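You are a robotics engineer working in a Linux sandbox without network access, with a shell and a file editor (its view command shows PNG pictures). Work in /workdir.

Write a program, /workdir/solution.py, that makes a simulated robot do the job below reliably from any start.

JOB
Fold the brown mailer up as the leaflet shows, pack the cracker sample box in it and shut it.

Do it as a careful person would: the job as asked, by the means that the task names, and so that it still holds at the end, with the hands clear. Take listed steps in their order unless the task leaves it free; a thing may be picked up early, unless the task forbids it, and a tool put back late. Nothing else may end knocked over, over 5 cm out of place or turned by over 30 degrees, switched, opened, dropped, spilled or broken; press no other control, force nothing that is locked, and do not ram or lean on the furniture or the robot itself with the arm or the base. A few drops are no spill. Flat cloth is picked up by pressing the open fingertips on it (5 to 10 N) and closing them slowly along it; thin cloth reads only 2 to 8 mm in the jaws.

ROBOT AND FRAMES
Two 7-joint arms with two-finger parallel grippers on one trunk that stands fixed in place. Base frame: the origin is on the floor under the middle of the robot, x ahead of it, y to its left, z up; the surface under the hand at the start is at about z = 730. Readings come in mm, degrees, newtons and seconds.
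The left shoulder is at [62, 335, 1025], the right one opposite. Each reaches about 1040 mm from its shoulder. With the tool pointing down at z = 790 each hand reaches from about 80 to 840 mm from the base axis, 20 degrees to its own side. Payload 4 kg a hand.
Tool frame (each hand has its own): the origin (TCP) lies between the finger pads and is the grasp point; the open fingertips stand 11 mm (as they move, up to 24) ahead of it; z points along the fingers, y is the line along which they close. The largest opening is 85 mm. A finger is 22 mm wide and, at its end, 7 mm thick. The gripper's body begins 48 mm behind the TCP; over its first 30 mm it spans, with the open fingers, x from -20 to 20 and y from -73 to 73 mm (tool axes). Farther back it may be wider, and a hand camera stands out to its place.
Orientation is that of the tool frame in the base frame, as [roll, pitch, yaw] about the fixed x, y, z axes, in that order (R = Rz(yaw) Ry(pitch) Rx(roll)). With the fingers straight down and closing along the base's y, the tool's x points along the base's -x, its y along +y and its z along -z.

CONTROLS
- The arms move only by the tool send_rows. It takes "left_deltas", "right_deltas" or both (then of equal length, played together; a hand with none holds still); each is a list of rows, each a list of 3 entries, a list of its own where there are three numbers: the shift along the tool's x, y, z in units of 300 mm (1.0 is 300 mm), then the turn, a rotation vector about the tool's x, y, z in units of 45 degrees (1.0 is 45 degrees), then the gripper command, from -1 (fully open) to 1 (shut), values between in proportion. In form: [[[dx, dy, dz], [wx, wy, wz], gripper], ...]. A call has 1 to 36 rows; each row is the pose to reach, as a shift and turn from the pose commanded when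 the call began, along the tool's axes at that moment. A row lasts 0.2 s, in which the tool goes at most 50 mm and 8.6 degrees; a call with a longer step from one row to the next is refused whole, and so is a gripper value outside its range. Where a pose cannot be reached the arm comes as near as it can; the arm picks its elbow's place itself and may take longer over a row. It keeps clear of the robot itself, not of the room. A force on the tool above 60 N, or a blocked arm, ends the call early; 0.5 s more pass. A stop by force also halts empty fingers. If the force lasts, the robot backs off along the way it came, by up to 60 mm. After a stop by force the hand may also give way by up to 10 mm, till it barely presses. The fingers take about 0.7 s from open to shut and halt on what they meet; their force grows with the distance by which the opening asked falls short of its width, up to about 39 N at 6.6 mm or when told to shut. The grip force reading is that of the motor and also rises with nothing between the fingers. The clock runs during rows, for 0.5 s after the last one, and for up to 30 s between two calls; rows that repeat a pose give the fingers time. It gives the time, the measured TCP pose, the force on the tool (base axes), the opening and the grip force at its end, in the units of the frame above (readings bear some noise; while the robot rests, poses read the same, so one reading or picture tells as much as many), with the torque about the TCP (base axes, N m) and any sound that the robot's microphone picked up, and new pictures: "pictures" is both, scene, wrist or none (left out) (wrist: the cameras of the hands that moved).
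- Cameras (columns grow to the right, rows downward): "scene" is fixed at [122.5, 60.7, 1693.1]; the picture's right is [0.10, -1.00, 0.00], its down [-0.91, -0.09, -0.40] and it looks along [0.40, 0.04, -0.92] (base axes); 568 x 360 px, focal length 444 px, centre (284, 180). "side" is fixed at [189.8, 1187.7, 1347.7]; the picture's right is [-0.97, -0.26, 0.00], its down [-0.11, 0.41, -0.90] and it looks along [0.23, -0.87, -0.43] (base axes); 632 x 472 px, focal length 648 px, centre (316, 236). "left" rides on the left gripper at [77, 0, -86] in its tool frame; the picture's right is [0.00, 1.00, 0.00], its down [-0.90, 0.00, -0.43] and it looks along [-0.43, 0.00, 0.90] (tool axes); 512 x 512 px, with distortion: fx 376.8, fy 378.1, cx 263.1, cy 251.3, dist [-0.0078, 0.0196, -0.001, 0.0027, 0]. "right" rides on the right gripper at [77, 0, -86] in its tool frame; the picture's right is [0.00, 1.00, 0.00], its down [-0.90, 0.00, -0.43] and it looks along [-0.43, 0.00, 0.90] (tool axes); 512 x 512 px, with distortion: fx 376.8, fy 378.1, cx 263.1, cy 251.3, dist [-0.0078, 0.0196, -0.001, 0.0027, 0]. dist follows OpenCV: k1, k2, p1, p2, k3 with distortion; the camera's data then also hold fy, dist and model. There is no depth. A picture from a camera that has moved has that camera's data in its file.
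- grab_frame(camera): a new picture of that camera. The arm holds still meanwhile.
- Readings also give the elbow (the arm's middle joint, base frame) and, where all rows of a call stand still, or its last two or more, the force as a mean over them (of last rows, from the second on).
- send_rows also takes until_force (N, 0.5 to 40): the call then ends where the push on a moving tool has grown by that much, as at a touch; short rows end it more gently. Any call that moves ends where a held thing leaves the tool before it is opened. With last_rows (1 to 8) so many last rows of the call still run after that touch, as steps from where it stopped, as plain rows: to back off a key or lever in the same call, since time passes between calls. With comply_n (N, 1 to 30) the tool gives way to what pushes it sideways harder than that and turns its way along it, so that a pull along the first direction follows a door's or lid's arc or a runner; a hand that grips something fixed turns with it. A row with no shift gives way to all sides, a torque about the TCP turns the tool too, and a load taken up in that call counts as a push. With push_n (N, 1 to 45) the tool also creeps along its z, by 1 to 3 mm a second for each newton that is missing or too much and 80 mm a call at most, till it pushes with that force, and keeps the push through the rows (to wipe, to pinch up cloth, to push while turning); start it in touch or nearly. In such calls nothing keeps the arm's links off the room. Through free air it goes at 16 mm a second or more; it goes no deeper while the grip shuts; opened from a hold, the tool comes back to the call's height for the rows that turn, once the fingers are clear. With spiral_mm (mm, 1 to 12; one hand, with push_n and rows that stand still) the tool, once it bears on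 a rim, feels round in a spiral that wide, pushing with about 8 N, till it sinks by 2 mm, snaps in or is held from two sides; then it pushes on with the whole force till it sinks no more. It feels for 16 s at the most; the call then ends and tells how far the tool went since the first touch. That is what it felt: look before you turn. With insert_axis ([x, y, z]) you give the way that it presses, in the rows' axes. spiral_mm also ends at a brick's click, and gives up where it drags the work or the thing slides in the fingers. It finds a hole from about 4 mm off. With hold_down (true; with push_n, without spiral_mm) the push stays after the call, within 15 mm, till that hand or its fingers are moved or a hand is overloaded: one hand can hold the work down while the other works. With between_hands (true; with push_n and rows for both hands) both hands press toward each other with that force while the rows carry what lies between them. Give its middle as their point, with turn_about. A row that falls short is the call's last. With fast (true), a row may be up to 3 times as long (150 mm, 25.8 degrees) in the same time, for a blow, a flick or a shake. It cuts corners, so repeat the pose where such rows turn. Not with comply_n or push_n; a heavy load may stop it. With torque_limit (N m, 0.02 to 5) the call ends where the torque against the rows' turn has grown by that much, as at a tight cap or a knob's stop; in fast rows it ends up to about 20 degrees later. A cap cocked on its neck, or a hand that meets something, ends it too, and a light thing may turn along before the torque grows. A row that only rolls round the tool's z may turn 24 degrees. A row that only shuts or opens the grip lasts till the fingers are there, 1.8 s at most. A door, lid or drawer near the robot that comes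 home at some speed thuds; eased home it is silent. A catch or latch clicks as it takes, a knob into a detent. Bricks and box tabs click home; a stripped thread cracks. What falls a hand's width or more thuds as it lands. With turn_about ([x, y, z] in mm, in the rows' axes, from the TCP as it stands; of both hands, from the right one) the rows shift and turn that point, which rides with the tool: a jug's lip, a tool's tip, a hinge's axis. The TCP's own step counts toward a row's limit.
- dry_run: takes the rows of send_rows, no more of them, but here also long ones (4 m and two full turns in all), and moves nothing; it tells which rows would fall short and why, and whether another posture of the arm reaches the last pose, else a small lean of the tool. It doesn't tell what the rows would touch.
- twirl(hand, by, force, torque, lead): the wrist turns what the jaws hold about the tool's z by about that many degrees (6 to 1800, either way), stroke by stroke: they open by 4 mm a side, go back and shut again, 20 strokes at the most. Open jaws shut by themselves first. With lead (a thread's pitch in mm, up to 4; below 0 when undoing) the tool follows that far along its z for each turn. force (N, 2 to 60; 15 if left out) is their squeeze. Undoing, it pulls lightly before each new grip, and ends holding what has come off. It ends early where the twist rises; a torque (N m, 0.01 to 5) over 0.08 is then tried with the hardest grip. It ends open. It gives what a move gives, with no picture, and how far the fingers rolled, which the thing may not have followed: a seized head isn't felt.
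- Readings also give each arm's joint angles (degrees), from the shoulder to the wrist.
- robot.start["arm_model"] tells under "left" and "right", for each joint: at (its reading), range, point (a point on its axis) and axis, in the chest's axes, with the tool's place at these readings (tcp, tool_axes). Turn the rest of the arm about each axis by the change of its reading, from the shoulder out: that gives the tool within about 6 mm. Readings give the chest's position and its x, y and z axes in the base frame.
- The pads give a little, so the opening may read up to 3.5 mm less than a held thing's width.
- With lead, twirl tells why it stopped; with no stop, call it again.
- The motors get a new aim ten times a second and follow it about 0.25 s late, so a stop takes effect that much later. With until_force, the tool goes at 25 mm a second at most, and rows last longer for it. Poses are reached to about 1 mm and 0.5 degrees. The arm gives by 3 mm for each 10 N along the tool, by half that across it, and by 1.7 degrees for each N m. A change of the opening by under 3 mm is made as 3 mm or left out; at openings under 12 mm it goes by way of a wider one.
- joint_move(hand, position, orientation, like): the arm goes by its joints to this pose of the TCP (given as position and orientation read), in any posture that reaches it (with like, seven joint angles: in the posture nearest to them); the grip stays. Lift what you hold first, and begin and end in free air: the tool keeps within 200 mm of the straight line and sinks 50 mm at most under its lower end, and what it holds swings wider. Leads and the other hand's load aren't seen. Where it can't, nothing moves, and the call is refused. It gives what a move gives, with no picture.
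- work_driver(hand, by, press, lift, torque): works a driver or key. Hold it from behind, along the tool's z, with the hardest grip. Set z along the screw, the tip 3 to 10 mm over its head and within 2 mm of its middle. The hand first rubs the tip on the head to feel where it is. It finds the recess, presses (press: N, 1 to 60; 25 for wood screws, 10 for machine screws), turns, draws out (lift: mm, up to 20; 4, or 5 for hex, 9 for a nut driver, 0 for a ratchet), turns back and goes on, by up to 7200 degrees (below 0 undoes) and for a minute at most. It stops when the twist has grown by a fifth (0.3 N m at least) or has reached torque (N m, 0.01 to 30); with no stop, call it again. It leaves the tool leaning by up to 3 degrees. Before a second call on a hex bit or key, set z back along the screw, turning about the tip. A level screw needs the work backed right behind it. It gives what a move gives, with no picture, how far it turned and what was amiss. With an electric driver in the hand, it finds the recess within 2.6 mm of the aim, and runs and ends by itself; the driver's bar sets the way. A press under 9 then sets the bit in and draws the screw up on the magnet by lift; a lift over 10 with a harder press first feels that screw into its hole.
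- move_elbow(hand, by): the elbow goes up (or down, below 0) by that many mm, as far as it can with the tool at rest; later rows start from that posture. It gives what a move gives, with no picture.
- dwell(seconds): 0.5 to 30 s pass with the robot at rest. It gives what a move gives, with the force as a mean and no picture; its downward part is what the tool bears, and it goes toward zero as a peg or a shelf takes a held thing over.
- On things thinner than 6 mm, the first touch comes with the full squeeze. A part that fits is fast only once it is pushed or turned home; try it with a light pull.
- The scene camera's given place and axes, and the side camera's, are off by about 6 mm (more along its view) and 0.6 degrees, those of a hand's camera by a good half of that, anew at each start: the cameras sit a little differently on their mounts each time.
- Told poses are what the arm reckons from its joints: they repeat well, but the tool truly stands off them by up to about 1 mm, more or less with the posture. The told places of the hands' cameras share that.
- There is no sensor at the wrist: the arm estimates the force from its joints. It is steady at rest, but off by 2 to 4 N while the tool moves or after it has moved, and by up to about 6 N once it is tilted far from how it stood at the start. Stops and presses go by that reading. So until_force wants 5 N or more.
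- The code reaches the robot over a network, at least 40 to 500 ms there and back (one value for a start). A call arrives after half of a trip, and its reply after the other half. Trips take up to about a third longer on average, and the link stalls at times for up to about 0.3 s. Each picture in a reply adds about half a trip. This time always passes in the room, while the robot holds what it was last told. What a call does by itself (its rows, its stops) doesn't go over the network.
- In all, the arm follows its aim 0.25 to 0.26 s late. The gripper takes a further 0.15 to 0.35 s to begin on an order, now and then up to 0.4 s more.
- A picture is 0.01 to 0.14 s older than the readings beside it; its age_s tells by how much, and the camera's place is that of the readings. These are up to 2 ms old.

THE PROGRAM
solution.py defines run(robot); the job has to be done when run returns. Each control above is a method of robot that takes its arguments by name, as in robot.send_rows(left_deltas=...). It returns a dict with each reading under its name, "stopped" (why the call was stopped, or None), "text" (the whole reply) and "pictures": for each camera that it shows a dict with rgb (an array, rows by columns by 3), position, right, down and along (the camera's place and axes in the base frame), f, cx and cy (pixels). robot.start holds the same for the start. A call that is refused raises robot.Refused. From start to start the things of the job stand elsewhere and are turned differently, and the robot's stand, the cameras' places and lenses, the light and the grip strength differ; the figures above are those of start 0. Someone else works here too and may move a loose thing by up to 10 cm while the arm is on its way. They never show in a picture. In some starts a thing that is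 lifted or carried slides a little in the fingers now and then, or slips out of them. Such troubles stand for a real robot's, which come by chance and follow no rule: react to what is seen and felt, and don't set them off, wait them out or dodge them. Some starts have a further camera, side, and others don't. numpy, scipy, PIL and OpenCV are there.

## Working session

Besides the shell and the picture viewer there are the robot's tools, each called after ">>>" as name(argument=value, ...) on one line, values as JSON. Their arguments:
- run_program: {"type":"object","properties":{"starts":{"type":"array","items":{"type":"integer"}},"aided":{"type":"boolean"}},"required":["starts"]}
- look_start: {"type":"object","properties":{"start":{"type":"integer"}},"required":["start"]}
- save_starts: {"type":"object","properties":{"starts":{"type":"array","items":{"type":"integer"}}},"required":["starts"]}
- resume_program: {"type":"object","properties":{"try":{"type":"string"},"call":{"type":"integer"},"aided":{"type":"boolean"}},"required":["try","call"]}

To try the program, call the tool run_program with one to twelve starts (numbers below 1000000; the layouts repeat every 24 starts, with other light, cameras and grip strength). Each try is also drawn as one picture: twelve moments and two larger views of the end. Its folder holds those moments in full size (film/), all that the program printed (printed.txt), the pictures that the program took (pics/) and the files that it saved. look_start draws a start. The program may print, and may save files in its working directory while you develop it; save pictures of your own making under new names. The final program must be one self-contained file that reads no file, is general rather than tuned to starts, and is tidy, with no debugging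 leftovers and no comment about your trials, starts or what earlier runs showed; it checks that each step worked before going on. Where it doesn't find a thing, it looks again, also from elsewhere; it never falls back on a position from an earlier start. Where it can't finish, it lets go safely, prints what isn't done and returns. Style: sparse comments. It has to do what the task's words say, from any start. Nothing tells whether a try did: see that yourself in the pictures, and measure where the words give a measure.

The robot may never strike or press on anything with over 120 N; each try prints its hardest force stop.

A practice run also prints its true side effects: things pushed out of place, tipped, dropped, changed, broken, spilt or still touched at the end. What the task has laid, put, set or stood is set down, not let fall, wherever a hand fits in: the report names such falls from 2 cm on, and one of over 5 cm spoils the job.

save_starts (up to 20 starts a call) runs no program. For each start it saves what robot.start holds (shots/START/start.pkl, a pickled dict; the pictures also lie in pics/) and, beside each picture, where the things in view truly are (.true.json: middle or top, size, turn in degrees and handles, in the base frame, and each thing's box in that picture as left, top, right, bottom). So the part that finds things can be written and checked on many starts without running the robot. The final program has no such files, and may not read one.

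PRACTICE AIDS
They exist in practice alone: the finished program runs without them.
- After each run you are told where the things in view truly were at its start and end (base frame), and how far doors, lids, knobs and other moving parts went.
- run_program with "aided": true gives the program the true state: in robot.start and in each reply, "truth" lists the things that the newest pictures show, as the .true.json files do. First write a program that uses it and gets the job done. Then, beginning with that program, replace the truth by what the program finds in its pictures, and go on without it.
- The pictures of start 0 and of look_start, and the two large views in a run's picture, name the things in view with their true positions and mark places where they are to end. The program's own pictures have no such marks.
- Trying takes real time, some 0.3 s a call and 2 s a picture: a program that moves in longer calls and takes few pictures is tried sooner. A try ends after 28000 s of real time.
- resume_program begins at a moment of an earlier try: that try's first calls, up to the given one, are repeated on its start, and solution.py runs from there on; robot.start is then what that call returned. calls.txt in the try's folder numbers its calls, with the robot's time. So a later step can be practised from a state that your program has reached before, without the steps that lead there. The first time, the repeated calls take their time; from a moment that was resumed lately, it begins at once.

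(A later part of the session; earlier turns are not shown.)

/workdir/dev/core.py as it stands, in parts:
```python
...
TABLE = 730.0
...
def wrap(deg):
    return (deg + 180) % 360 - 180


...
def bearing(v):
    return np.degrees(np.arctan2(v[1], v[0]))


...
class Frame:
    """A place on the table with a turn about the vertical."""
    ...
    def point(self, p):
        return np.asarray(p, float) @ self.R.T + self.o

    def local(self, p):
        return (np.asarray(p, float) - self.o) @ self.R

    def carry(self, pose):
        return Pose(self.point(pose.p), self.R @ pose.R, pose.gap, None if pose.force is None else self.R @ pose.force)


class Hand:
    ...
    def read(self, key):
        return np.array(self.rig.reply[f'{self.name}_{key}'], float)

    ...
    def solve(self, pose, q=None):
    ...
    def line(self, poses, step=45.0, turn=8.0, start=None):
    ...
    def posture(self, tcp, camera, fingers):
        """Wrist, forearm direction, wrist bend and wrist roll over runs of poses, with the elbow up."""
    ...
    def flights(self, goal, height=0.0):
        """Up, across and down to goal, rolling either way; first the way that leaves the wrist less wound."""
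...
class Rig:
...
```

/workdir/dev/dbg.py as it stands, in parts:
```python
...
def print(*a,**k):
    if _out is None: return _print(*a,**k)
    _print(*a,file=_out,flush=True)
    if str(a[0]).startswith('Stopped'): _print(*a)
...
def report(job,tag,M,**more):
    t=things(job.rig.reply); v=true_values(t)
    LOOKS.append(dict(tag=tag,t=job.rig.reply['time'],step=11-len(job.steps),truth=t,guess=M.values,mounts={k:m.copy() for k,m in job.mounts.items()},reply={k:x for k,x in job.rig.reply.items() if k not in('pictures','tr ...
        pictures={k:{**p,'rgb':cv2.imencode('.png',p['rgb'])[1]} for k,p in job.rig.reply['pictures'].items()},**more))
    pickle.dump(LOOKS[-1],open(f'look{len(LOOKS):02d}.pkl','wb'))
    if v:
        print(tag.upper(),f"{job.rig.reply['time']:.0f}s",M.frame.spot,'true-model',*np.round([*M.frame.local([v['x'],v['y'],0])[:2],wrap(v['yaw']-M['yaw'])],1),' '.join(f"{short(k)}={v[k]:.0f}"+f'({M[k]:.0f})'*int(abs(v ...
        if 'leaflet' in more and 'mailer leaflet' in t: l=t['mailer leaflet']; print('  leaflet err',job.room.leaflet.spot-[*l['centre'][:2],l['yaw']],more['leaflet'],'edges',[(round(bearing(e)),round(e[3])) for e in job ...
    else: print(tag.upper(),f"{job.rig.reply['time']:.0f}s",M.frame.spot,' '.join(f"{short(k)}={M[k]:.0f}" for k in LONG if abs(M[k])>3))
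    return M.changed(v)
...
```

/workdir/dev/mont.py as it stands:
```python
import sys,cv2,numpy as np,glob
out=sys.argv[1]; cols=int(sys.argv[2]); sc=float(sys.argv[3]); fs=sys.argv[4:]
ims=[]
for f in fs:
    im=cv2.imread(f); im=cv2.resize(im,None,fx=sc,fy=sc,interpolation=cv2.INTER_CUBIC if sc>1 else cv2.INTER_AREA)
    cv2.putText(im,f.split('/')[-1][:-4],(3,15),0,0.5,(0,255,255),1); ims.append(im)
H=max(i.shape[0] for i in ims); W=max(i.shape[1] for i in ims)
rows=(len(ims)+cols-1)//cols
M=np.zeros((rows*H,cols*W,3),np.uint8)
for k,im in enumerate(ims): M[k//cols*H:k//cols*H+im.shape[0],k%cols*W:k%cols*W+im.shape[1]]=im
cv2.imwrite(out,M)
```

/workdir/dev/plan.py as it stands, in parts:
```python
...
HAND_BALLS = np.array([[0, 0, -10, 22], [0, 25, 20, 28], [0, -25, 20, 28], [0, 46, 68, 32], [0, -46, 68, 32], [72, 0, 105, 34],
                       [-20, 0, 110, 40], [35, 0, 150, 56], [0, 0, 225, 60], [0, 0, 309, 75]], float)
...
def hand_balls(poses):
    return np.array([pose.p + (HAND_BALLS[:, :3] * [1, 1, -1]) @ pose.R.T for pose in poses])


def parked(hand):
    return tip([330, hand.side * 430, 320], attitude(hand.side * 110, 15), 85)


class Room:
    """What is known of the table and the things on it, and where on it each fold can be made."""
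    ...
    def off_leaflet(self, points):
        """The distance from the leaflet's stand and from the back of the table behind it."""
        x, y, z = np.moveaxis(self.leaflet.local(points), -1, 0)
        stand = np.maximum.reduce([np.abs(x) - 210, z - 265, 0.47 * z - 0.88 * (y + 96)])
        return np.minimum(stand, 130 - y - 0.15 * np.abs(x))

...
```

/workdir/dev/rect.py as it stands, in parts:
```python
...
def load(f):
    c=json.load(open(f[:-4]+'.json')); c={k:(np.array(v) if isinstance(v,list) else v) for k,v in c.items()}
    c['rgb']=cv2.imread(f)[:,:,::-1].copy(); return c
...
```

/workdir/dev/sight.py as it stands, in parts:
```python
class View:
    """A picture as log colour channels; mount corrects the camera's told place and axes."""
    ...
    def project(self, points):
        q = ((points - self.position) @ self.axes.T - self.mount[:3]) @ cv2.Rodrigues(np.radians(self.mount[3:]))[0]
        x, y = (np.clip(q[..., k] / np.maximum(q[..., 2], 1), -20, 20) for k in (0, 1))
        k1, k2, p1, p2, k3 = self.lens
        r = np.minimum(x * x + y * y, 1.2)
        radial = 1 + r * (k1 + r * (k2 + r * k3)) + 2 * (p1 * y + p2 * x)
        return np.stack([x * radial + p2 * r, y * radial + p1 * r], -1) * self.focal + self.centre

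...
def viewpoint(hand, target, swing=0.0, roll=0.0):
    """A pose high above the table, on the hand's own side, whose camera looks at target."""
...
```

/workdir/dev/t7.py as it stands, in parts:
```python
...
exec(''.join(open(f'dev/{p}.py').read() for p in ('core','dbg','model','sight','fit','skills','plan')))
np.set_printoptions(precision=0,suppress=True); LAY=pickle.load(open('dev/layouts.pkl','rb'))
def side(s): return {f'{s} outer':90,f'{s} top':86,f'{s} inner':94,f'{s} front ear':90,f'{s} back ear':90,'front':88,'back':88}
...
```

```bash
cd /workdir; ls runs/047_start2 | head -5; head -75 runs/047_start2/log.txt | cut -c1-170; echo; head -50 runs/047_start10/log.txt | cut -c1-170
```

```text
calls.txt
film
film.png
log.txt
look01.pkl
   dry left hand would fall short: row 22, 23, 24, 25, 26, 27, 28, 29, 30, 31, 32, 33, 34, 35, 36 (row 22: joint 6, 7 at its end (1 is at the shoulder); short by 5.0 mm a
   dry left hand would fall short: row 12, 13, 14, 15 (row 12: joint 6, 7 at its end (1 is at the shoulder); short by 13.0 mm and 4.0 degrees; another posture of the arm 
   dry right hand would fall short: row 22, 23, 24, 25, 26, 27, 28, 29, 30, 31, 32, 33, 34, 35, 36 (row 22: joint 6, 7 at its end (1 is at the shoulder); short by 6.0 mm 
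   dry right hand would fall short: row 12, 13, 14, 15 (row 12: joint 6, 7 at its end (1 is at the shoulder); short by 4.0 mm and 1.0 degrees; another posture of the arm 
   dry left hand would fall short: row 7, 8, 9, 10 (row 7: joint 6 at its end (1 is at the shoulder); short by 21.0 mm and 4.0 degrees; no clear posture reaches the last 
   dry left hand would fall short: row 21, 22, 23, 24, 25, 26, 27, 28, 29, 30, 31, 32, 33, 34, 35, 36 (row 21: joint 6, 7 at its end (1 is at the shoulder); short by 4.0 
   dry right hand would fall short: row 21, 22, 23, 24, 25, 26, 27, 28, 29, 30, 31, 32, 33, 34, 35, 36 (row 21: joint 6, 7 at its end (1 is at the shoulder); short by 6.0
   dry right hand would fall short: row 11, 12, 13, 14 (row 11: joint 6 at its end (1 is at the shoulder); short by 19.0 mm and 2.0 degrees; no clear posture reaches the 
   >> left hand out of reach, approached as far as the arm can: row 7 (row 7: joint 6 at its end (1 is at the shoulder); short by 21.0 mm and 4.0 degrees)
   >> left hand out of reach, approached as far as the arm can: row 1 (row 1: joint 6 at its end (1 is at the shoulder); short by 33.0 mm and 6.0 degrees)
survey 0.7693021699979707 [550.  109.5 -44.1] 231
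survey 0.7099463722922585 [551.  109.  -43.9] 318
survey 0.7527602554915788 [654.1 133.4  78.9] 104
   dry left hand would fall short: row 9, 10, 11, 12, 13 (row 9: joint 6 at its end (1 is at the shoulder); short by 8.0 mm and 5.0 degrees; no clear posture reaches the 
   dry left hand would fall short: row 22, 23, 24, 25, 26, 27, 28, 29, 30, 31, 32, 33, 34, 35, 36 (row 22: joint 6, 7 at its end (1 is at the shoulder); short by 1.0 mm a
   >> left hand out of reach, approached as far as the arm can: row 9 (row 9: joint 6 at its end (1 is at the shoulder); short by 8.0 mm and 5.0 degrees)
   >> left hand out of reach, approached as far as the arm can: row 1 (row 1: joint 6 at its end (1 is at the shoulder); short by 10.0 mm and 6.0 degrees)
survey 0.8072451306627942 [551.3 109.7 -44. ] 277
   dry right hand would fall short: row 19, 20 (row 19: joint 6, 7 at its end (1 is at the shoulder); short by 1.0 mm and 23.0 degrees; another posture of the arm reaches
survey 0.7523811637581169 [550.5 108.9 -44.1] 210
   dry right hand would fall short: row 22, 23, 24, 25, 26, 27 (row 22: joint 6, 7 at its end (1 is at the shoulder); short by 1.0 mm and 39.0 degrees; another posture of
survey 0.750890013459441 [651.6 124.1  79. ] 73
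   dry left hand would fall short: row 9, 10, 11, 12, 13 (row 9: joint 6 at its end (1 is at the shoulder); short by 6.0 mm and 5.0 degrees; no clear posture reaches the 
   dry left hand would fall short: row 22, 23, 24, 25, 26, 27, 28, 29, 30, 31, 32, 33, 34, 35, 36 (row 22: joint 6, 7 at its end (1 is at the shoulder); short by 2.0 mm a
   >> left hand out of reach, approached as far as the arm can: row 9 (row 9: joint 6 at its end (1 is at the shoulder); short by 6.0 mm and 5.0 degrees)
survey 0.792774249980976 [551.3 109.2 -43.9] 274
   dry right hand would fall short: row 19, 20, 21, 22 (row 19: joint 6, 7 at its end (1 is at the shoulder); short by 2.0 mm and 37.0 degrees; another posture of the arm
survey 0.765737112466391 [550.6 109.  -44. ] 207
   dry right hand would fall short: row 22, 23, 24, 25, 26, 27, 28 (row 22: joint 6, 7 at its end (1 is at the shoulder); short by 1.0 mm and 49.0 degrees; another postur
survey 0.7524853000393161 [556.5 107.2 -43.8] 263
  crackers [ 546.6 -109.8  -23. ] 0.38 err [ 0.6 -1.8  1. ] 0
SURVEY 60s [551.6 103.2 -44.1] true-model -1.0 0.1 0.1 
CHECKPOINT 0 59.5 [array([-53,  23, -58,  90,   8,  64, -92]), array([-39,  40, -66,  72,  18, 107, 145])]
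PLAN fold the front wall up try 0 strain 0.19 [580. 120.   0.] right 1
   dry right hand would fall short: row 8, 9, 10, 11 (row 8: joint 6 at its end (1 is at the shoulder); short by 21.0 mm and 1.0 degrees; no clear posture reaches the las
   dry right hand would fall short: row 8, 9, 10, 11, 12, 13, 14, 15, 16, 17, 18, 19, 26, 27, 28, 29, 30, 31, 32, 33, 34, 35, 36 (row 8: joint 6, 7 at its end (1 is at th
   dry right hand would fall short: row 8, 9, 10, 11 (row 8: joint 6 at its end (1 is at the shoulder); short by 21.0 mm and 1.0 degrees; no clear posture reaches the las
   dry right hand would fall short: row 8, 9, 10, 11, 12, 13, 14, 15, 16, 17, 18, 19, 26, 27, 28, 29, 30, 31, 32, 33, 34, 35, 36 (row 8: joint 6, 7 at its end (1 is at th
   dry right hand would fall short: row 8, 9, 10, 11, 12, 13 (row 8: joint 6 at its end (1 is at the shoulder); short by 21.0 mm and 2.0 degrees; no clear posture reaches
   dry right hand would fall short: row 7, 8, 9, 10, 11, 12, 13, 14, 15, 16, 17, 18, 19, 24, 25, 26, 27, 28, 29, 30, 31, 32, 33, 34, 35, 36 (row 7: joint 6, 7 at its end 
   >> right hand out of reach, approached as far as the arm can: row 8 (row 8: joint 6 at its end (1 is at the shoulder); short by 21.0 mm and 2.0 degrees)
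CHECK 75s [551.6 103.2 -44.1] true-model -0.9 -0.3 0.0 
  76s l 2 14 66 g85.2/0 F 0 1 -1 |  | -1 0 0  cr 546 -108 744 -24 0
  78s l 3 14 7 g85.2/0 F 1 0 0 |  | -1 0 0 
  80s l 1 14 3 g85.6/0 F -1 -1 11 |  | -1 0 0 
  83s l 0 39 3 g86.4/2 F 0 -5 11 |  | 6 13 4 
   >> stopped in row 3 (left hand): the held thing left the tool; the commanded pose is now the measured one
  85s l -1 42 4 g85.2/1 F 4 -2 3 |  | 5 15 4 
  86s l -3 43 64 g85.2/0 F 1 1 -1 |  | 5 15 4 
   dry right hand would fall short: row 24, 25, 26, 27, 28, 29, 30, 31, 32 (row 24: joint 6, 7 at its end (1 is at the shoulder); short by 3.0 mm and 78.0 degrees; anothe
   dry right hand would fall short: row 15, 16, 17 (row 15: joint 6, 7 at its end (1 is at the shoulder); short by 10.0 mm and 4.0 degrees; another posture of the arm rea
   dry right hand would fall short: row 24, 25, 26, 27, 28, 29, 30, 31, 32 (row 24: joint 6, 7 at its end (1 is at the shoulder); short by 3.0 mm and 78.0 degrees; anothe
   dry right hand would fall short: row 15, 16, 17 (row 15: joint 6, 7 at its end (1 is at the shoulder); short by 10.0 mm and 4.0 degrees; another posture of the arm rea
   dry right hand would fall short: row 24, 25, 26, 27, 28, 29, 30, 31, 32, 33 (row 24: joint 6, 7 at its end (1 is at the shoulder); short by 4.0 mm and 79.0 degrees; an
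   dry right hand would fall short: row 15, 16, 17, 18 (row 15: joint 6, 7 at its end (1 is at the shoulder); short by 11.0 mm and 4.0 degrees; another posture of the arm
MEASURE 96s [580. 120.   0.] true-model -14.2 -9.4 -40.2 
PLAN fold the front wall up try 0 strain 0.19 [580. 120.   0.] right 1
CHECK 108s [565.8 110.6 -40.2] true-model 0.0 0.0 0.0 
  109s l 0 15 65 g85.2/0 F 0 -1 -1 |  | 0 0 0 
  111s l 0 15 5 g85.2/0 F 1 -2 1 |  | 0 0 0 
  113s l 0 16 3 g85.6/0 F 1 -2 12 |  | 0 0 0 
  116s l -4 24 3 g86.4/2 F 0 -5 10 |  | 5 7 2 
   >> stopped in row 3 (left hand): the held thing left the tool; the commanded pose is now the measured one
  118s l -5 27 3 g85.2/0 F 1 0 0 |  | 5 9 2 
  119s l -5 28 65 g85.2/0 F 1 0 -1 |  | 5 9 2 
MEASURE 124s [580. 120.   0.] true-model -4.8 -5.4 -38.0 
PLAN fold the front wall up try 0 strain 0.19 [580. 120.   0.] right 1
CHECK 136s [575.2 114.6 -38. ] true-model 0.0 0.0 0.0 
  137s l 1 15 65 g85.2/0 F 0 -1 2 |  | 0 0 0 
  138s l 0 15 5 g85.2/0 F 2 -1 -1 |  | 0 0 0 
  140s l 0 15 3 g85.6/1 F -1 0 10 |  | 0 0 0 
  143s l -8 16 3 g86.4/3 F 3 -2 10 |  | 2 2 0 
  145s l -8 19 3 g85.2/0 F 1 0 3 |  | 2 3 0 
  146s l -9 19 64 g85.2/0 F -1 -1 -1 |  | 2 3 0 
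MEASURE 151s [580. 120.   0.] true-model -1.8 -4.0 -37.6 

   dry right hand would fall short: row 22, 23, 24, 25, 26, 27, 28, 29, 30, 31, 32, 33, 34, 35, 36 (row 22: joint 6, 7 at its end (1 is at the shoulder); short by 3.0 mm 
   dry right hand would fall short: row 11, 12, 13 (row 11: joint 6, 7 at its end (1 is at the shoulder); short by 31.0 mm and 6.0 degrees; another posture of the arm rea
   dry left hand would fall short: row 7, 8, 9, 10, 11 (row 7: joint 6 at its end (1 is at the shoulder); short by 6.0 mm and 1.0 degrees; no clear posture reaches the la
   dry left hand would fall short: row 21, 22, 23, 24, 25, 26, 27, 28, 29, 30, 31, 32, 33, 34, 35, 36 (row 21: joint 6, 7 at its end (1 is at the shoulder); short by 3.0 
   dry right hand would fall short: row 21, 22, 23, 24, 25, 26, 27, 28, 29, 30, 31, 32, 33, 34, 35, 36 (row 21: joint 6, 7 at its end (1 is at the shoulder); short by 6.0
   dry right hand would fall short: row 11, 12, 13, 14 (row 11: joint 6, 7 at its end (1 is at the shoulder); short by 9.0 mm and 1.0 degrees; no clear posture reaches th
   >> left hand out of reach, approached as far as the arm can: row 7 (row 7: joint 6 at its end (1 is at the shoulder); short by 6.0 mm and 1.0 degrees)
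   >> left hand out of reach, approached as far as the arm can: row 1 (row 1: joint 6 at its end (1 is at the shoulder); short by 32.0 mm and 7.0 degrees)
survey 0.778459425096388 [ 488.1  226.7 -124.4] 413
survey 0.7601809315867238 [ 487.3  228.  -124.7] 482
survey 0.8196700455306413 [ 486.1  227.7 -124.3] 367
  crackers [456.5 -39.  147. ] 0.34 err [-0.5  3.   0. ] 0
SURVEY 26s [ 484.5  227.  -123.9] true-model 0.8 1.1 -0.1 
CHECKPOINT 0 26.4 [array([-34,  15, -16,  89, -10,  72, -68]), array([-58,  33,  -5,  99, -32,  89,  73])]
PLAN fold the front wall up try 0 strain 0.16 [ 580.  240. -170.] left 1
   dry right hand would fall short: row 7, 8, 9, 10, 11, 12 (row 7: joint 6 at its end (1 is at the shoulder); short by 14.0 mm and 1.0 degrees; no clear posture reaches 
   dry right hand would fall short: row 22, 23, 24, 25, 26, 27, 28, 29, 30, 31, 32, 33, 34, 35, 36 (row 22: joint 6 at its end (1 is at the shoulder); short by 5.0 mm and
   dry right hand would fall short: row 7, 8, 9, 10, 11, 12 (row 7: joint 6 at its end (1 is at the shoulder); short by 14.0 mm and 1.0 degrees; no clear posture reaches 
   dry right hand would fall short: row 22, 23, 24, 25, 26, 27, 28, 29, 30, 31, 32, 33, 34, 35, 36 (row 22: joint 6 at its end (1 is at the shoulder); short by 5.0 mm and
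   dry right hand would fall short: row 8, 9, 10, 11, 12, 13, 14 (row 8: joint 6 at its end (1 is at the shoulder); short by 17.0 mm and 1.0 degrees; no clear posture rea
   dry right hand would fall short: row 22, 23, 24, 25, 26, 27, 28, 29, 30, 31, 32, 33, 34, 35, 36 (row 22: joint 6 at its end (1 is at the shoulder); short by 8.0 mm and
   >> right hand out of reach, approached as far as the arm can: row 8 (row 8: joint 6 at its end (1 is at the shoulder); short by 17.0 mm and 1.0 degrees)
   >> the right wrist leant on something, up to 53 N
   >> hardest press of base, trunk or arm so far: 52 N
   >> stops so far: 1
   >> stopped in row 8 (right hand): the arm was blocked (hand on something outside); the commanded pose is now the measured one
   >> hardest press of base, trunk or arm so far: 52 N
   >> stops so far: 1
   >> hardest press of base, trunk or arm so far: 52 N
   >> stops so far: 1
CHECK 40s [ 484.5  227.  -123.9] true-model 0.8 1.1 -0.1 
   >> hardest press of base, trunk or arm so far: 52 N
   >> stops so far: 1
  41s l 0 15 65 g85.3/0 F -1 0 -1 |  | 1 1 -0  cr 457 -42 744 147 0
   >> hardest press of base, trunk or arm so far: 52 N
   >> stops so far: 1
  42s l 0 16 6 g85.3/0 F -1 0 1 |  | 1 1 -0 
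   >> hardest press of base, trunk or arm so far: 52 N
   >> stops so far: 1
  44s l 0 15 3 g85.5/1 F 0 -1 10 |  | 1 1 -0 
   >> hardest press of base, trunk or arm so far: 52 N
   >> stops so far: 1
  48s l -51 81 3 g86.4/2 F 3 -2 10 |  | -45 38 -12 
   >> hardest press of base, trunk or arm so far: 52 N
   >> stops so far: 1
  49s l -53 83 3 g85.3/0 F 0 -1 -2 |  | -46 39 -12 
   >> hardest press of base, trunk or arm so far: 52 N
   >> stops so far: 1
  50s l -53 83 66 g85.3/0 F -1 -1 -1 |  | -46 39 -12 
   >> hardest press of base, trunk or arm so far: 52 N
```

View /workdir/runs/047_start10/film.png

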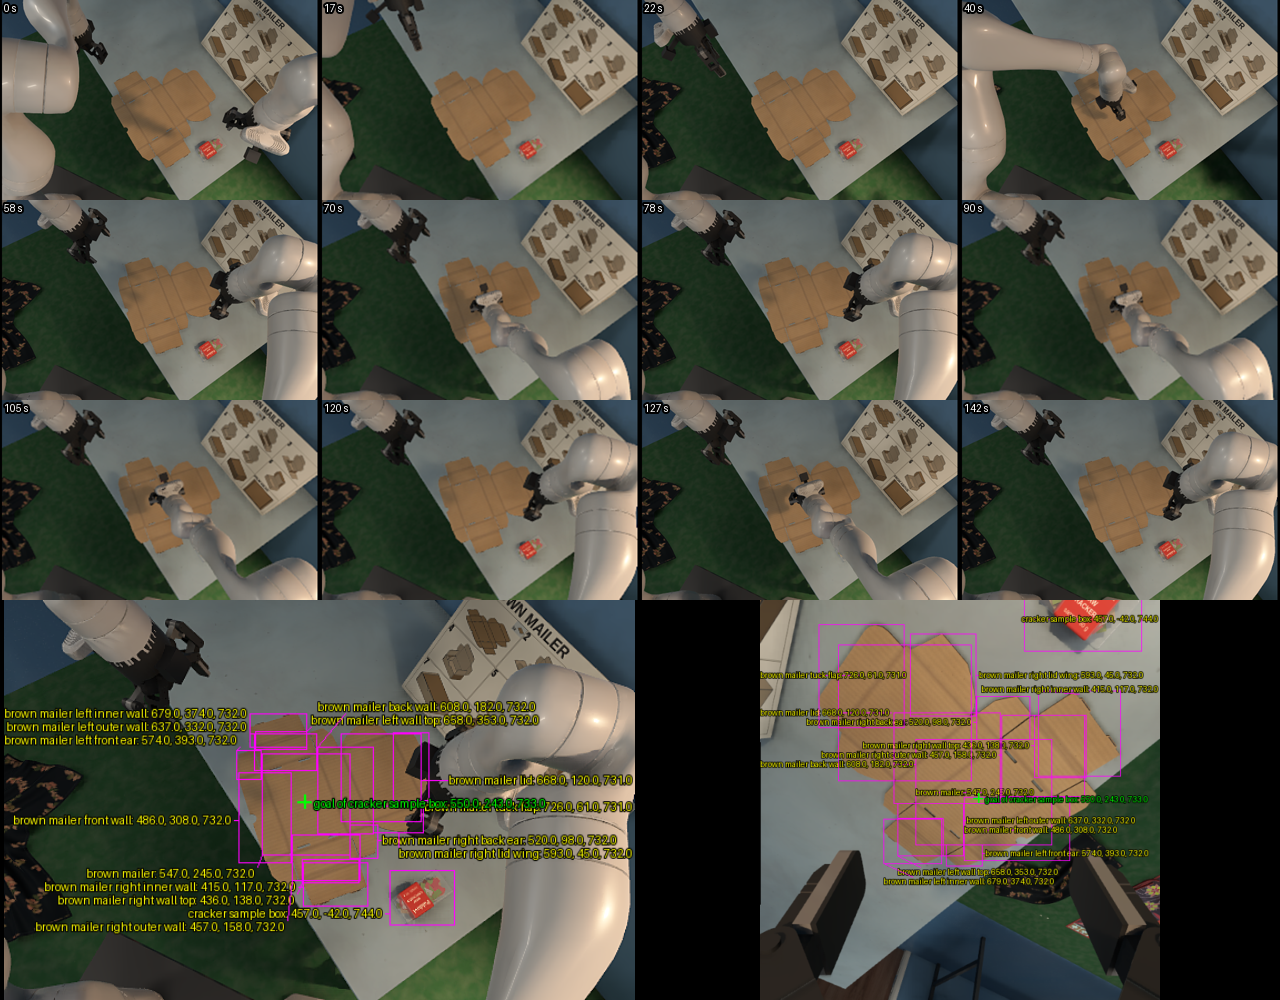

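```bash
cd /workdir; python3 dev/mont.py v/a.png 6 0.5 $(ls runs/047_start2/pics/*.png | grep -v "000_" | head -12); python3 -c "
import pickle,numpy as np
for s in range(0,24,2):
    d=pickle.load(open(f'shots/{s}/start.pkl','rb')); print(s,*[np.int32(d[h+'_'+k]) for h in('left','right') for k in ('position','orientation','elbow')],np.int32(d['chest position']))
print(d['arm_model']['left']['range'],d['arm_model']['right']['range'])"
```

```text
0 [ 536  324 1008] [ 180    0 -179] [ 241  244 1394] [ 531 -112  964] [180   0 180] [ 306 -313 1364] [   0    0 1024]
2 [552 297 971] [ 180    0 -180] [ 294  464 1347] [ 499 -214  967] [179   0 179] [ 268 -401 1382] [   0    0 1024]
4 [517 320 979] [-179    0  180] [ 232  395 1402] [ 531 -114  986] [ 180    0 -180] [ 297 -309 1371] [   0    0 1024]
6 [518 352 996] [179   0 179] [ 262  530 1334] [ 445 -114 1051] [180   0 180] [ 219 -326 1414] [   0    0 1024]
8 [ 452   80 1044] [-180    0  180] [ 213  274 1413] [ 536 -388  966] [-180    0  180] [ 294 -202 1351] [   0    0 1024]
10 [516 454 979] [179   0 179] [ 278  269 1379] [ 452  -80 1044] [-180    0  180] [ 220 -285 1411] [   0    0 1024]
12 [ 460  288 1035] [-180    0 -180] [ 190  436 1411] [ 372  -51 1046] [180   0 179] [ 163 -273 1429] [   0    0 1024]
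14 [ 466  449 1032] [-180    0 -179] [ 196  310 1421] [455 -63 984] [-180    0  180] [ 242 -270 1399] [   0    0 1024]
16 [479 255 994] [-179    0  180] [ 207  364 1417] [ 525 -138  984] [-180    0  180] [ 293 -334 1376] [   0    0 1024]
18 [ 471  269 1002] [180   0 180] [ 242  474 1376] [ 511 -183 1015] [180   0 180] [ 264 -370 1390] [   0    0 1024]
20 [ 455   59 1012] [ 180    0 -179] [ 233  267 1403] [ 507 -469 1005] [ 180    0 -179] [ 260 -292 1392] [   0    0 1024]
22 [ 491  233 1028] [-180    0 -180] [ 288  474 1346] [ 486 -241 1070] [ 180    0 -180] [ 242 -438 1388] [   0    0 1024]
[[-175.0, 175.0], [-126.0, 126.0], [-175.0, 175.0], [2.0, 145.0], [-175.0, 175.0], [-117.0, 117.0], [-175.0, 175.0]] [[-175.0, 175.0], [-126.0, 126.0], [-175.0, 175.0], [2.0, 145.0], [-175.0, 175.0], [-117.0, 117.0], [-175.0, 175.0]]
```

```bash
cd /workdir; cat > dev/off.py <<'E'
import pickle,json,sys,time,glob,os
SAVED='';OFFLINE=1
exec(''.join(open(f'dev/{p}.py').read() for p in 'core dbg model sight fit skills plan job'.split()))
class Rb: pass
def robot_at(s):
    r=Rb(); r.start=pickle.load(open(f'shots/{s%24}/start.pkl','rb')); return r
def load_look(f):
    d=pickle.load(open(f,'rb'))
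    for p in d['pictures'].values(): p['rgb']=cv2.imdecode(p['rgb'],1)
    return d
E
cat > dev/t10.py <<'E'
exec(open('dev/off.py').read()); LAY=pickle.load(open('dev/layouts.pkl','rb')); ims=[]
for s,cam in ((10,'scene'),(0,'side'),(12,'scene'),(14,'scene'),(2,'scene'),(5,'scene'),(20,'scene'),(8,'scene')):
    d=robot_at(s).start; F,E,m,c=LAY[s]; F=Frame(*F); fr,ri=[[e for e in E if abs(wrap(bearing(e)-F.yaw-a))<20][0] for a in(-90,0)]
    T=Frame(*np.linalg.solve([fr[:2],ri[:2]],[fr[3],ri[3]]),bearing(ri)); v=View(cam,d['pictures'][cam],np.zeros(6))
    g=np.stack(np.meshgrid(np.arange(-1000,600,5.),np.arange(900,-900,-5.),[-730.]),-1)[:,:,0]
    im=cv2.remap(d['pictures'][cam]['rgb'][...,::-1].copy(),np.float32(v.project(T.point(g))),None,1); im=np.uint8(255*(im/255)**.6)
    px=lambda p:(int((p[0]+1000)/5),int((900-p[1])/5))
    for x in range(0,600,100): cv2.line(im,px((x,-900)),px((x,900)),(0,0,255) if x==0 else (0,200,200))
    for y in (0,700): cv2.line(im,px((-1000,y)),px((0,y)),(0,0,255))
    for p,col in (([0,0,0],(255,255,255)),([62,-335,0],(255,0,255)),([62,335,0],(255,255,0)),(F.o,(0,255,0)),([300,-505,0],(0,0,255))): cv2.circle(im,px(T.local(p)),4,col,-1)
    cv2.putText(im,str(s),(3,20),0,.7,(0,255,255),2); ims.append(im)
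cv2.imwrite('v/b.png',np.vstack([np.hstack(ims[:4]),np.hstack(ims[4:])]))
E
python3 dev/t10.py
```

```text
(no output)
```

View /workdir/v/a.png

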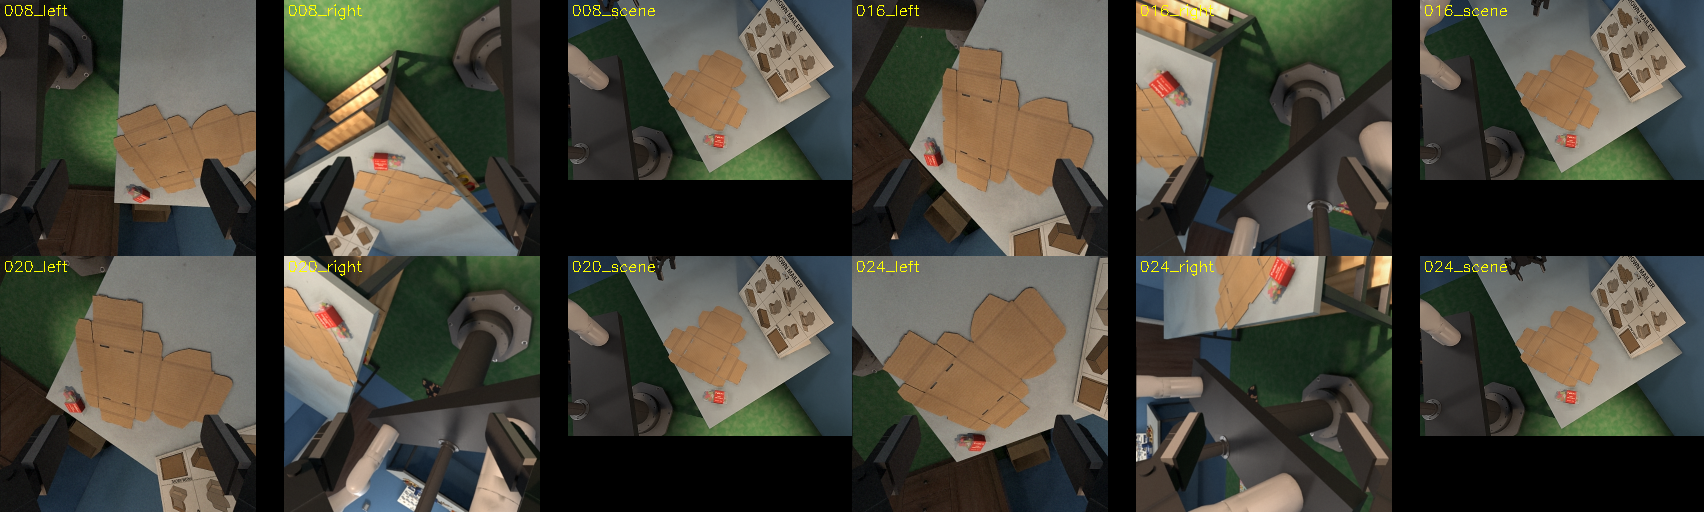

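```bash
cd /workdir; head -24 runs/047_start2/calls.txt | tr '\n' ';'; cat > dev/t11.py <<'E'
exec(open('dev/off.py').read())
rig=Rig(robot_at(2))
for h in (rig.left,rig.right):
    print(h.read('joint angles'))
    for P in h.flights(Frame(0,0,0).carry(parked(h)),335):
        R=np.array([p.R for p in P]); w,f,b,r=h.posture(np.array([p.p for p in P]),R[...,0],R[...,2]); print(h.name,len(P),r[[0,-1]],b.max(),b[-1])
d=load_look('runs/047_start2/look01.pkl'); print(d['reply']['text'])
E
python3 dev/t11.py
```

```text
1 0.2 s dry_run;2 0.5 s dry_run;3 0.8 s dry_run;4 1.1 s dry_run;5 9.1 s send_rows;6 10.8 s send_rows;7 11.8 s send_rows;8 12.7 s dry_run;9 13.0 s dry_run;10 13.3 s dry_run;11 13.6 s dry_run;12 16.5 s send_rows;13 17.6 s send_rows;14 18.6 s send_rows;15 19.6 s dry_run;16 19.9 s dry_run;17 22.0 s send_rows;18 23.0 s send_rows;19 23.9 s dry_run;20 24.2 s dry_run;21 27.0 s send_rows;22 28.0 s send_rows;23 28.9 s dry_run;24 29.2 s dry_run;[-28.1  40.5 -58.4  81.5  34.7  76.9 148.1]
left 39 [-175.7   71.6] 84.30418866219763 78.34030390105912
left 12 [-175.7 -288.4] 84.30418866219763 78.34030390105912
[-16.7  32.4 -49.8  89.9  25.6  69.8 142.4]
right 39 [164.8 -71.5] 81.74614622709635 78.34418053604585
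right 12 [164.8 288.5] 81.74614622709635 78.34418053604585
time: 59.5
left_position: [517.3, 352.3, 1053.4]
left_orientation: [167.8, 12.2, 87.5]
left_contact_force: [0.6, -1.5, -1.7]
left_mean force: [0.71, -1.57, -1.69]
left_moment: [0.11, -0.06, -0.1]
left_grip_width: 85.2
left_gripper_force: 0.1
left_joint angles: [-53.3, 23.6, -58.7, 90.1, 8.6, 64.9, -92.6]
left_elbow: [150.8, 465.9, 1412.9]
right_position: [426.3, -341.3, 1069.8]
right_orientation: [175.1, -25.2, 170.2]
right_contact_force: [0.1, -0.5, -1.2]
right_mean force: [0.09, -0.3, -1.23]
right_moment: [0.2, 0.1, -0.28]
right_grip_width: 85.2
right_gripper_force: 0.1
right_joint angles: [-39.8, 40.3, -66.6, 72.3, 18.6, 107.9, 145.2]
right_elbow: [260.1, -509.2, 1349.0]
left joints allow a turn about the tool's z of: [320.0, -100.0]
right joints allow a turn about the tool's z of: [360.0, -50.0]
chest position: [-0.0, -0.0, 1024.9]
chest axes: [[1.0, 0.0, 0.0], [0.0, 1.0, 0.0], [0.0, 0.0, 1.0]]
```

View /workdir/v/b.png

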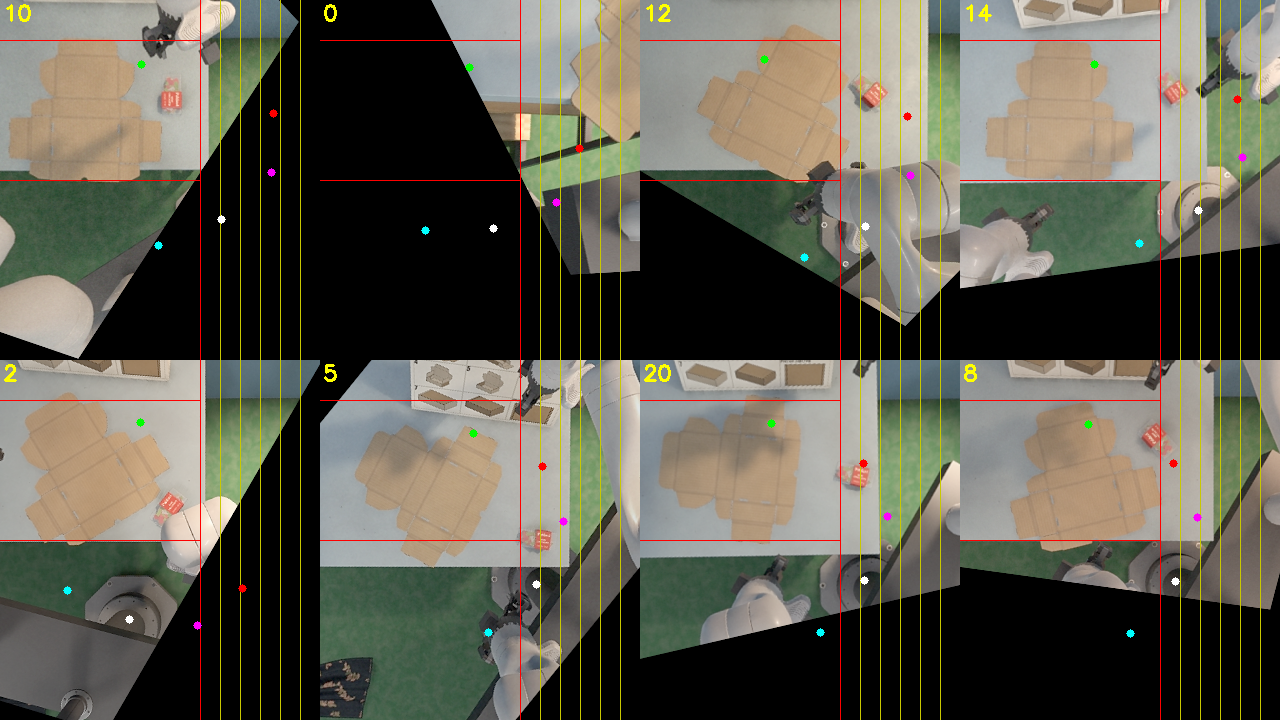

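```bash
cd /workdir; cat > dev/t11.py <<'E'
exec(open('dev/off.py').read()); np.set_printoptions(precision=0)
rig=Rig(robot_at(2)); h=rig.left
T=[(350,0),(350,200),(500,-200),(500,50),(500,300),(650,-200),(650,50),(650,300),(720,0)]
for sw,ro in ((0,0),(-20,90),(-20,50),(-30,30),(-50,15),(10,-35),(25,-20)):
    P=[viewpoint(h,np.array([*t,TABLE]),sw,ro) for t in T]; R=np.array([p.R for p in P]); w,f,b,r=h.posture(np.array([p.p for p in P]),R[...,0],R[...,2])
    print(sw,ro,'bend',b,'roll',r,'reach',np.linalg.norm(w-h.shoulder,axis=1))
LAY=pickle.load(open('dev/layouts.pkl','rb'))
for s in range(24):
    F,E,m,c=LAY[s]; room=Room(None,E,Frame(*F),None); t=Frame(*m).point([0,50,0])
    print(s,[[int((room.off_leaflet(hand_balls([p]))-HAND_BALLS[:,3]).min()) for p in [Frame(0,0,0).carry(parked(h))]+[viewpoint(h,t,*a) for a in((0,0),(-30,30),(10,-35))]] for h in(rig.left,rig.right)],end='; ')
E
python3 dev/t11.py
```

```text
0 0 bend [71. 79. 67. 69. 80. 58. 58. 71. 54.] roll [ 99.  62. 122.  88.  55. 119.  85.  53.  91.] reach [446. 463. 567. 503. 557. 578. 520. 576. 543.]
-20 90 bend [116. 126. 129. 138. 148. 123. 132. 138. 127.] roll [157. 138. 200. 175. 143. 186. 169. 143. 169.] reach [639. 670. 761. 734. 789. 810. 783. 833. 815.]
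-20 50 bend [103. 107. 126. 112. 125. 118. 113. 128. 119.] roll [122. 101. 155. 120.  96. 145. 120. 101. 127.] reach [607. 616. 741. 687. 721. 777. 724. 755. 757.]
-30 30 bend [ 98. 100. 123. 105. 111. 114. 103. 112. 114.] roll [100.  77. 124.  95.  71. 117.  95.  73. 100.] reach [614. 607. 755. 684. 700. 786. 715. 729. 750.]
-50 15 bend [100.  98. 120. 109. 108. 110. 114. 106. 109.] roll [73. 52. 90. 68. 44. 85. 67. 45. 70.] reach [653. 625. 802. 713. 705. 827. 738. 728. 775.]
10 -35 bend [55. 71. 44. 47. 65. 31. 33. 56. 24.] roll [ 89.  20. 119.  65.  15. 114.  58.  12.  68.] reach [353. 376. 461. 385. 458. 452. 386. 468. 400.]
25 -20 bend [62. 73. 54. 52. 64. 43. 37. 55. 29.] roll [139.  57. 156. 109.  47. 153. 100.  42. 110.] reach [363. 361. 480. 381. 430. 459. 370. 434. 382.]
0 [[549, 449, 268, 505], [352, 357, 224, 417]]; 1 [[664, 521, 406, 566], [22, 249, 197, 283]]; 2 [[545, 397, 290, 451], [695, 470, 347, 525]]; 3 [[665, 553, 433, 599], [179, 346, 271, 390]]; 4 [[689, 537, 422, 578], [93, 291, 213, 329]]; 5 [[876, 539, 452, 572], [115, 166, 163, 183]]; 6 [[467, 414, 238, 474], [404, 387, 227, 449]]; 7 [[863, 615, 520, 650], [130, 263, 247, 286]]; 8 [[917, 589, 497, 620], [194, 242, 219, 266]]; 9 [[884, 533, 441, 568], [132, 165, 159, 184]]; 10 [[691, 560, 440, 605], [188, 349, 267, 395]]; 11 [[681, 563, 445, 611], [119, 331, 268, 369]]; 12 [[784, 605, 488, 651], [205, 357, 297, 393]]; 13 [[895, 571, 472, 609], [199, 227, 208, 250]]; 14 [[694, 542, 420, 592], [233, 342, 271, 385]]; 15 [[745, 539, 432, 578], [83, 246, 199, 279]]; 16 [[483, 334, 194, 388], [660, 420, 296, 475]]; 17 [[498, 405, 253, 463], [326, 338, 151, 400]]; 18 [[751, 518, 402, 562], [226, 283, 215, 323]]; 19 [[712, 561, 451, 603], [72, 285, 232, 320]]; 20 [[917, 535, 439, 572], [180, 174, 164,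 192]]; 21 [[803, 591, 472, 640], [294, 358, 297, 396]]; 22 [[768, 531, 415, 576], [199, 285, 222, 322]]; 23 [[747, 591, 474, 637], [204, 361, 295, 400]]; 
```

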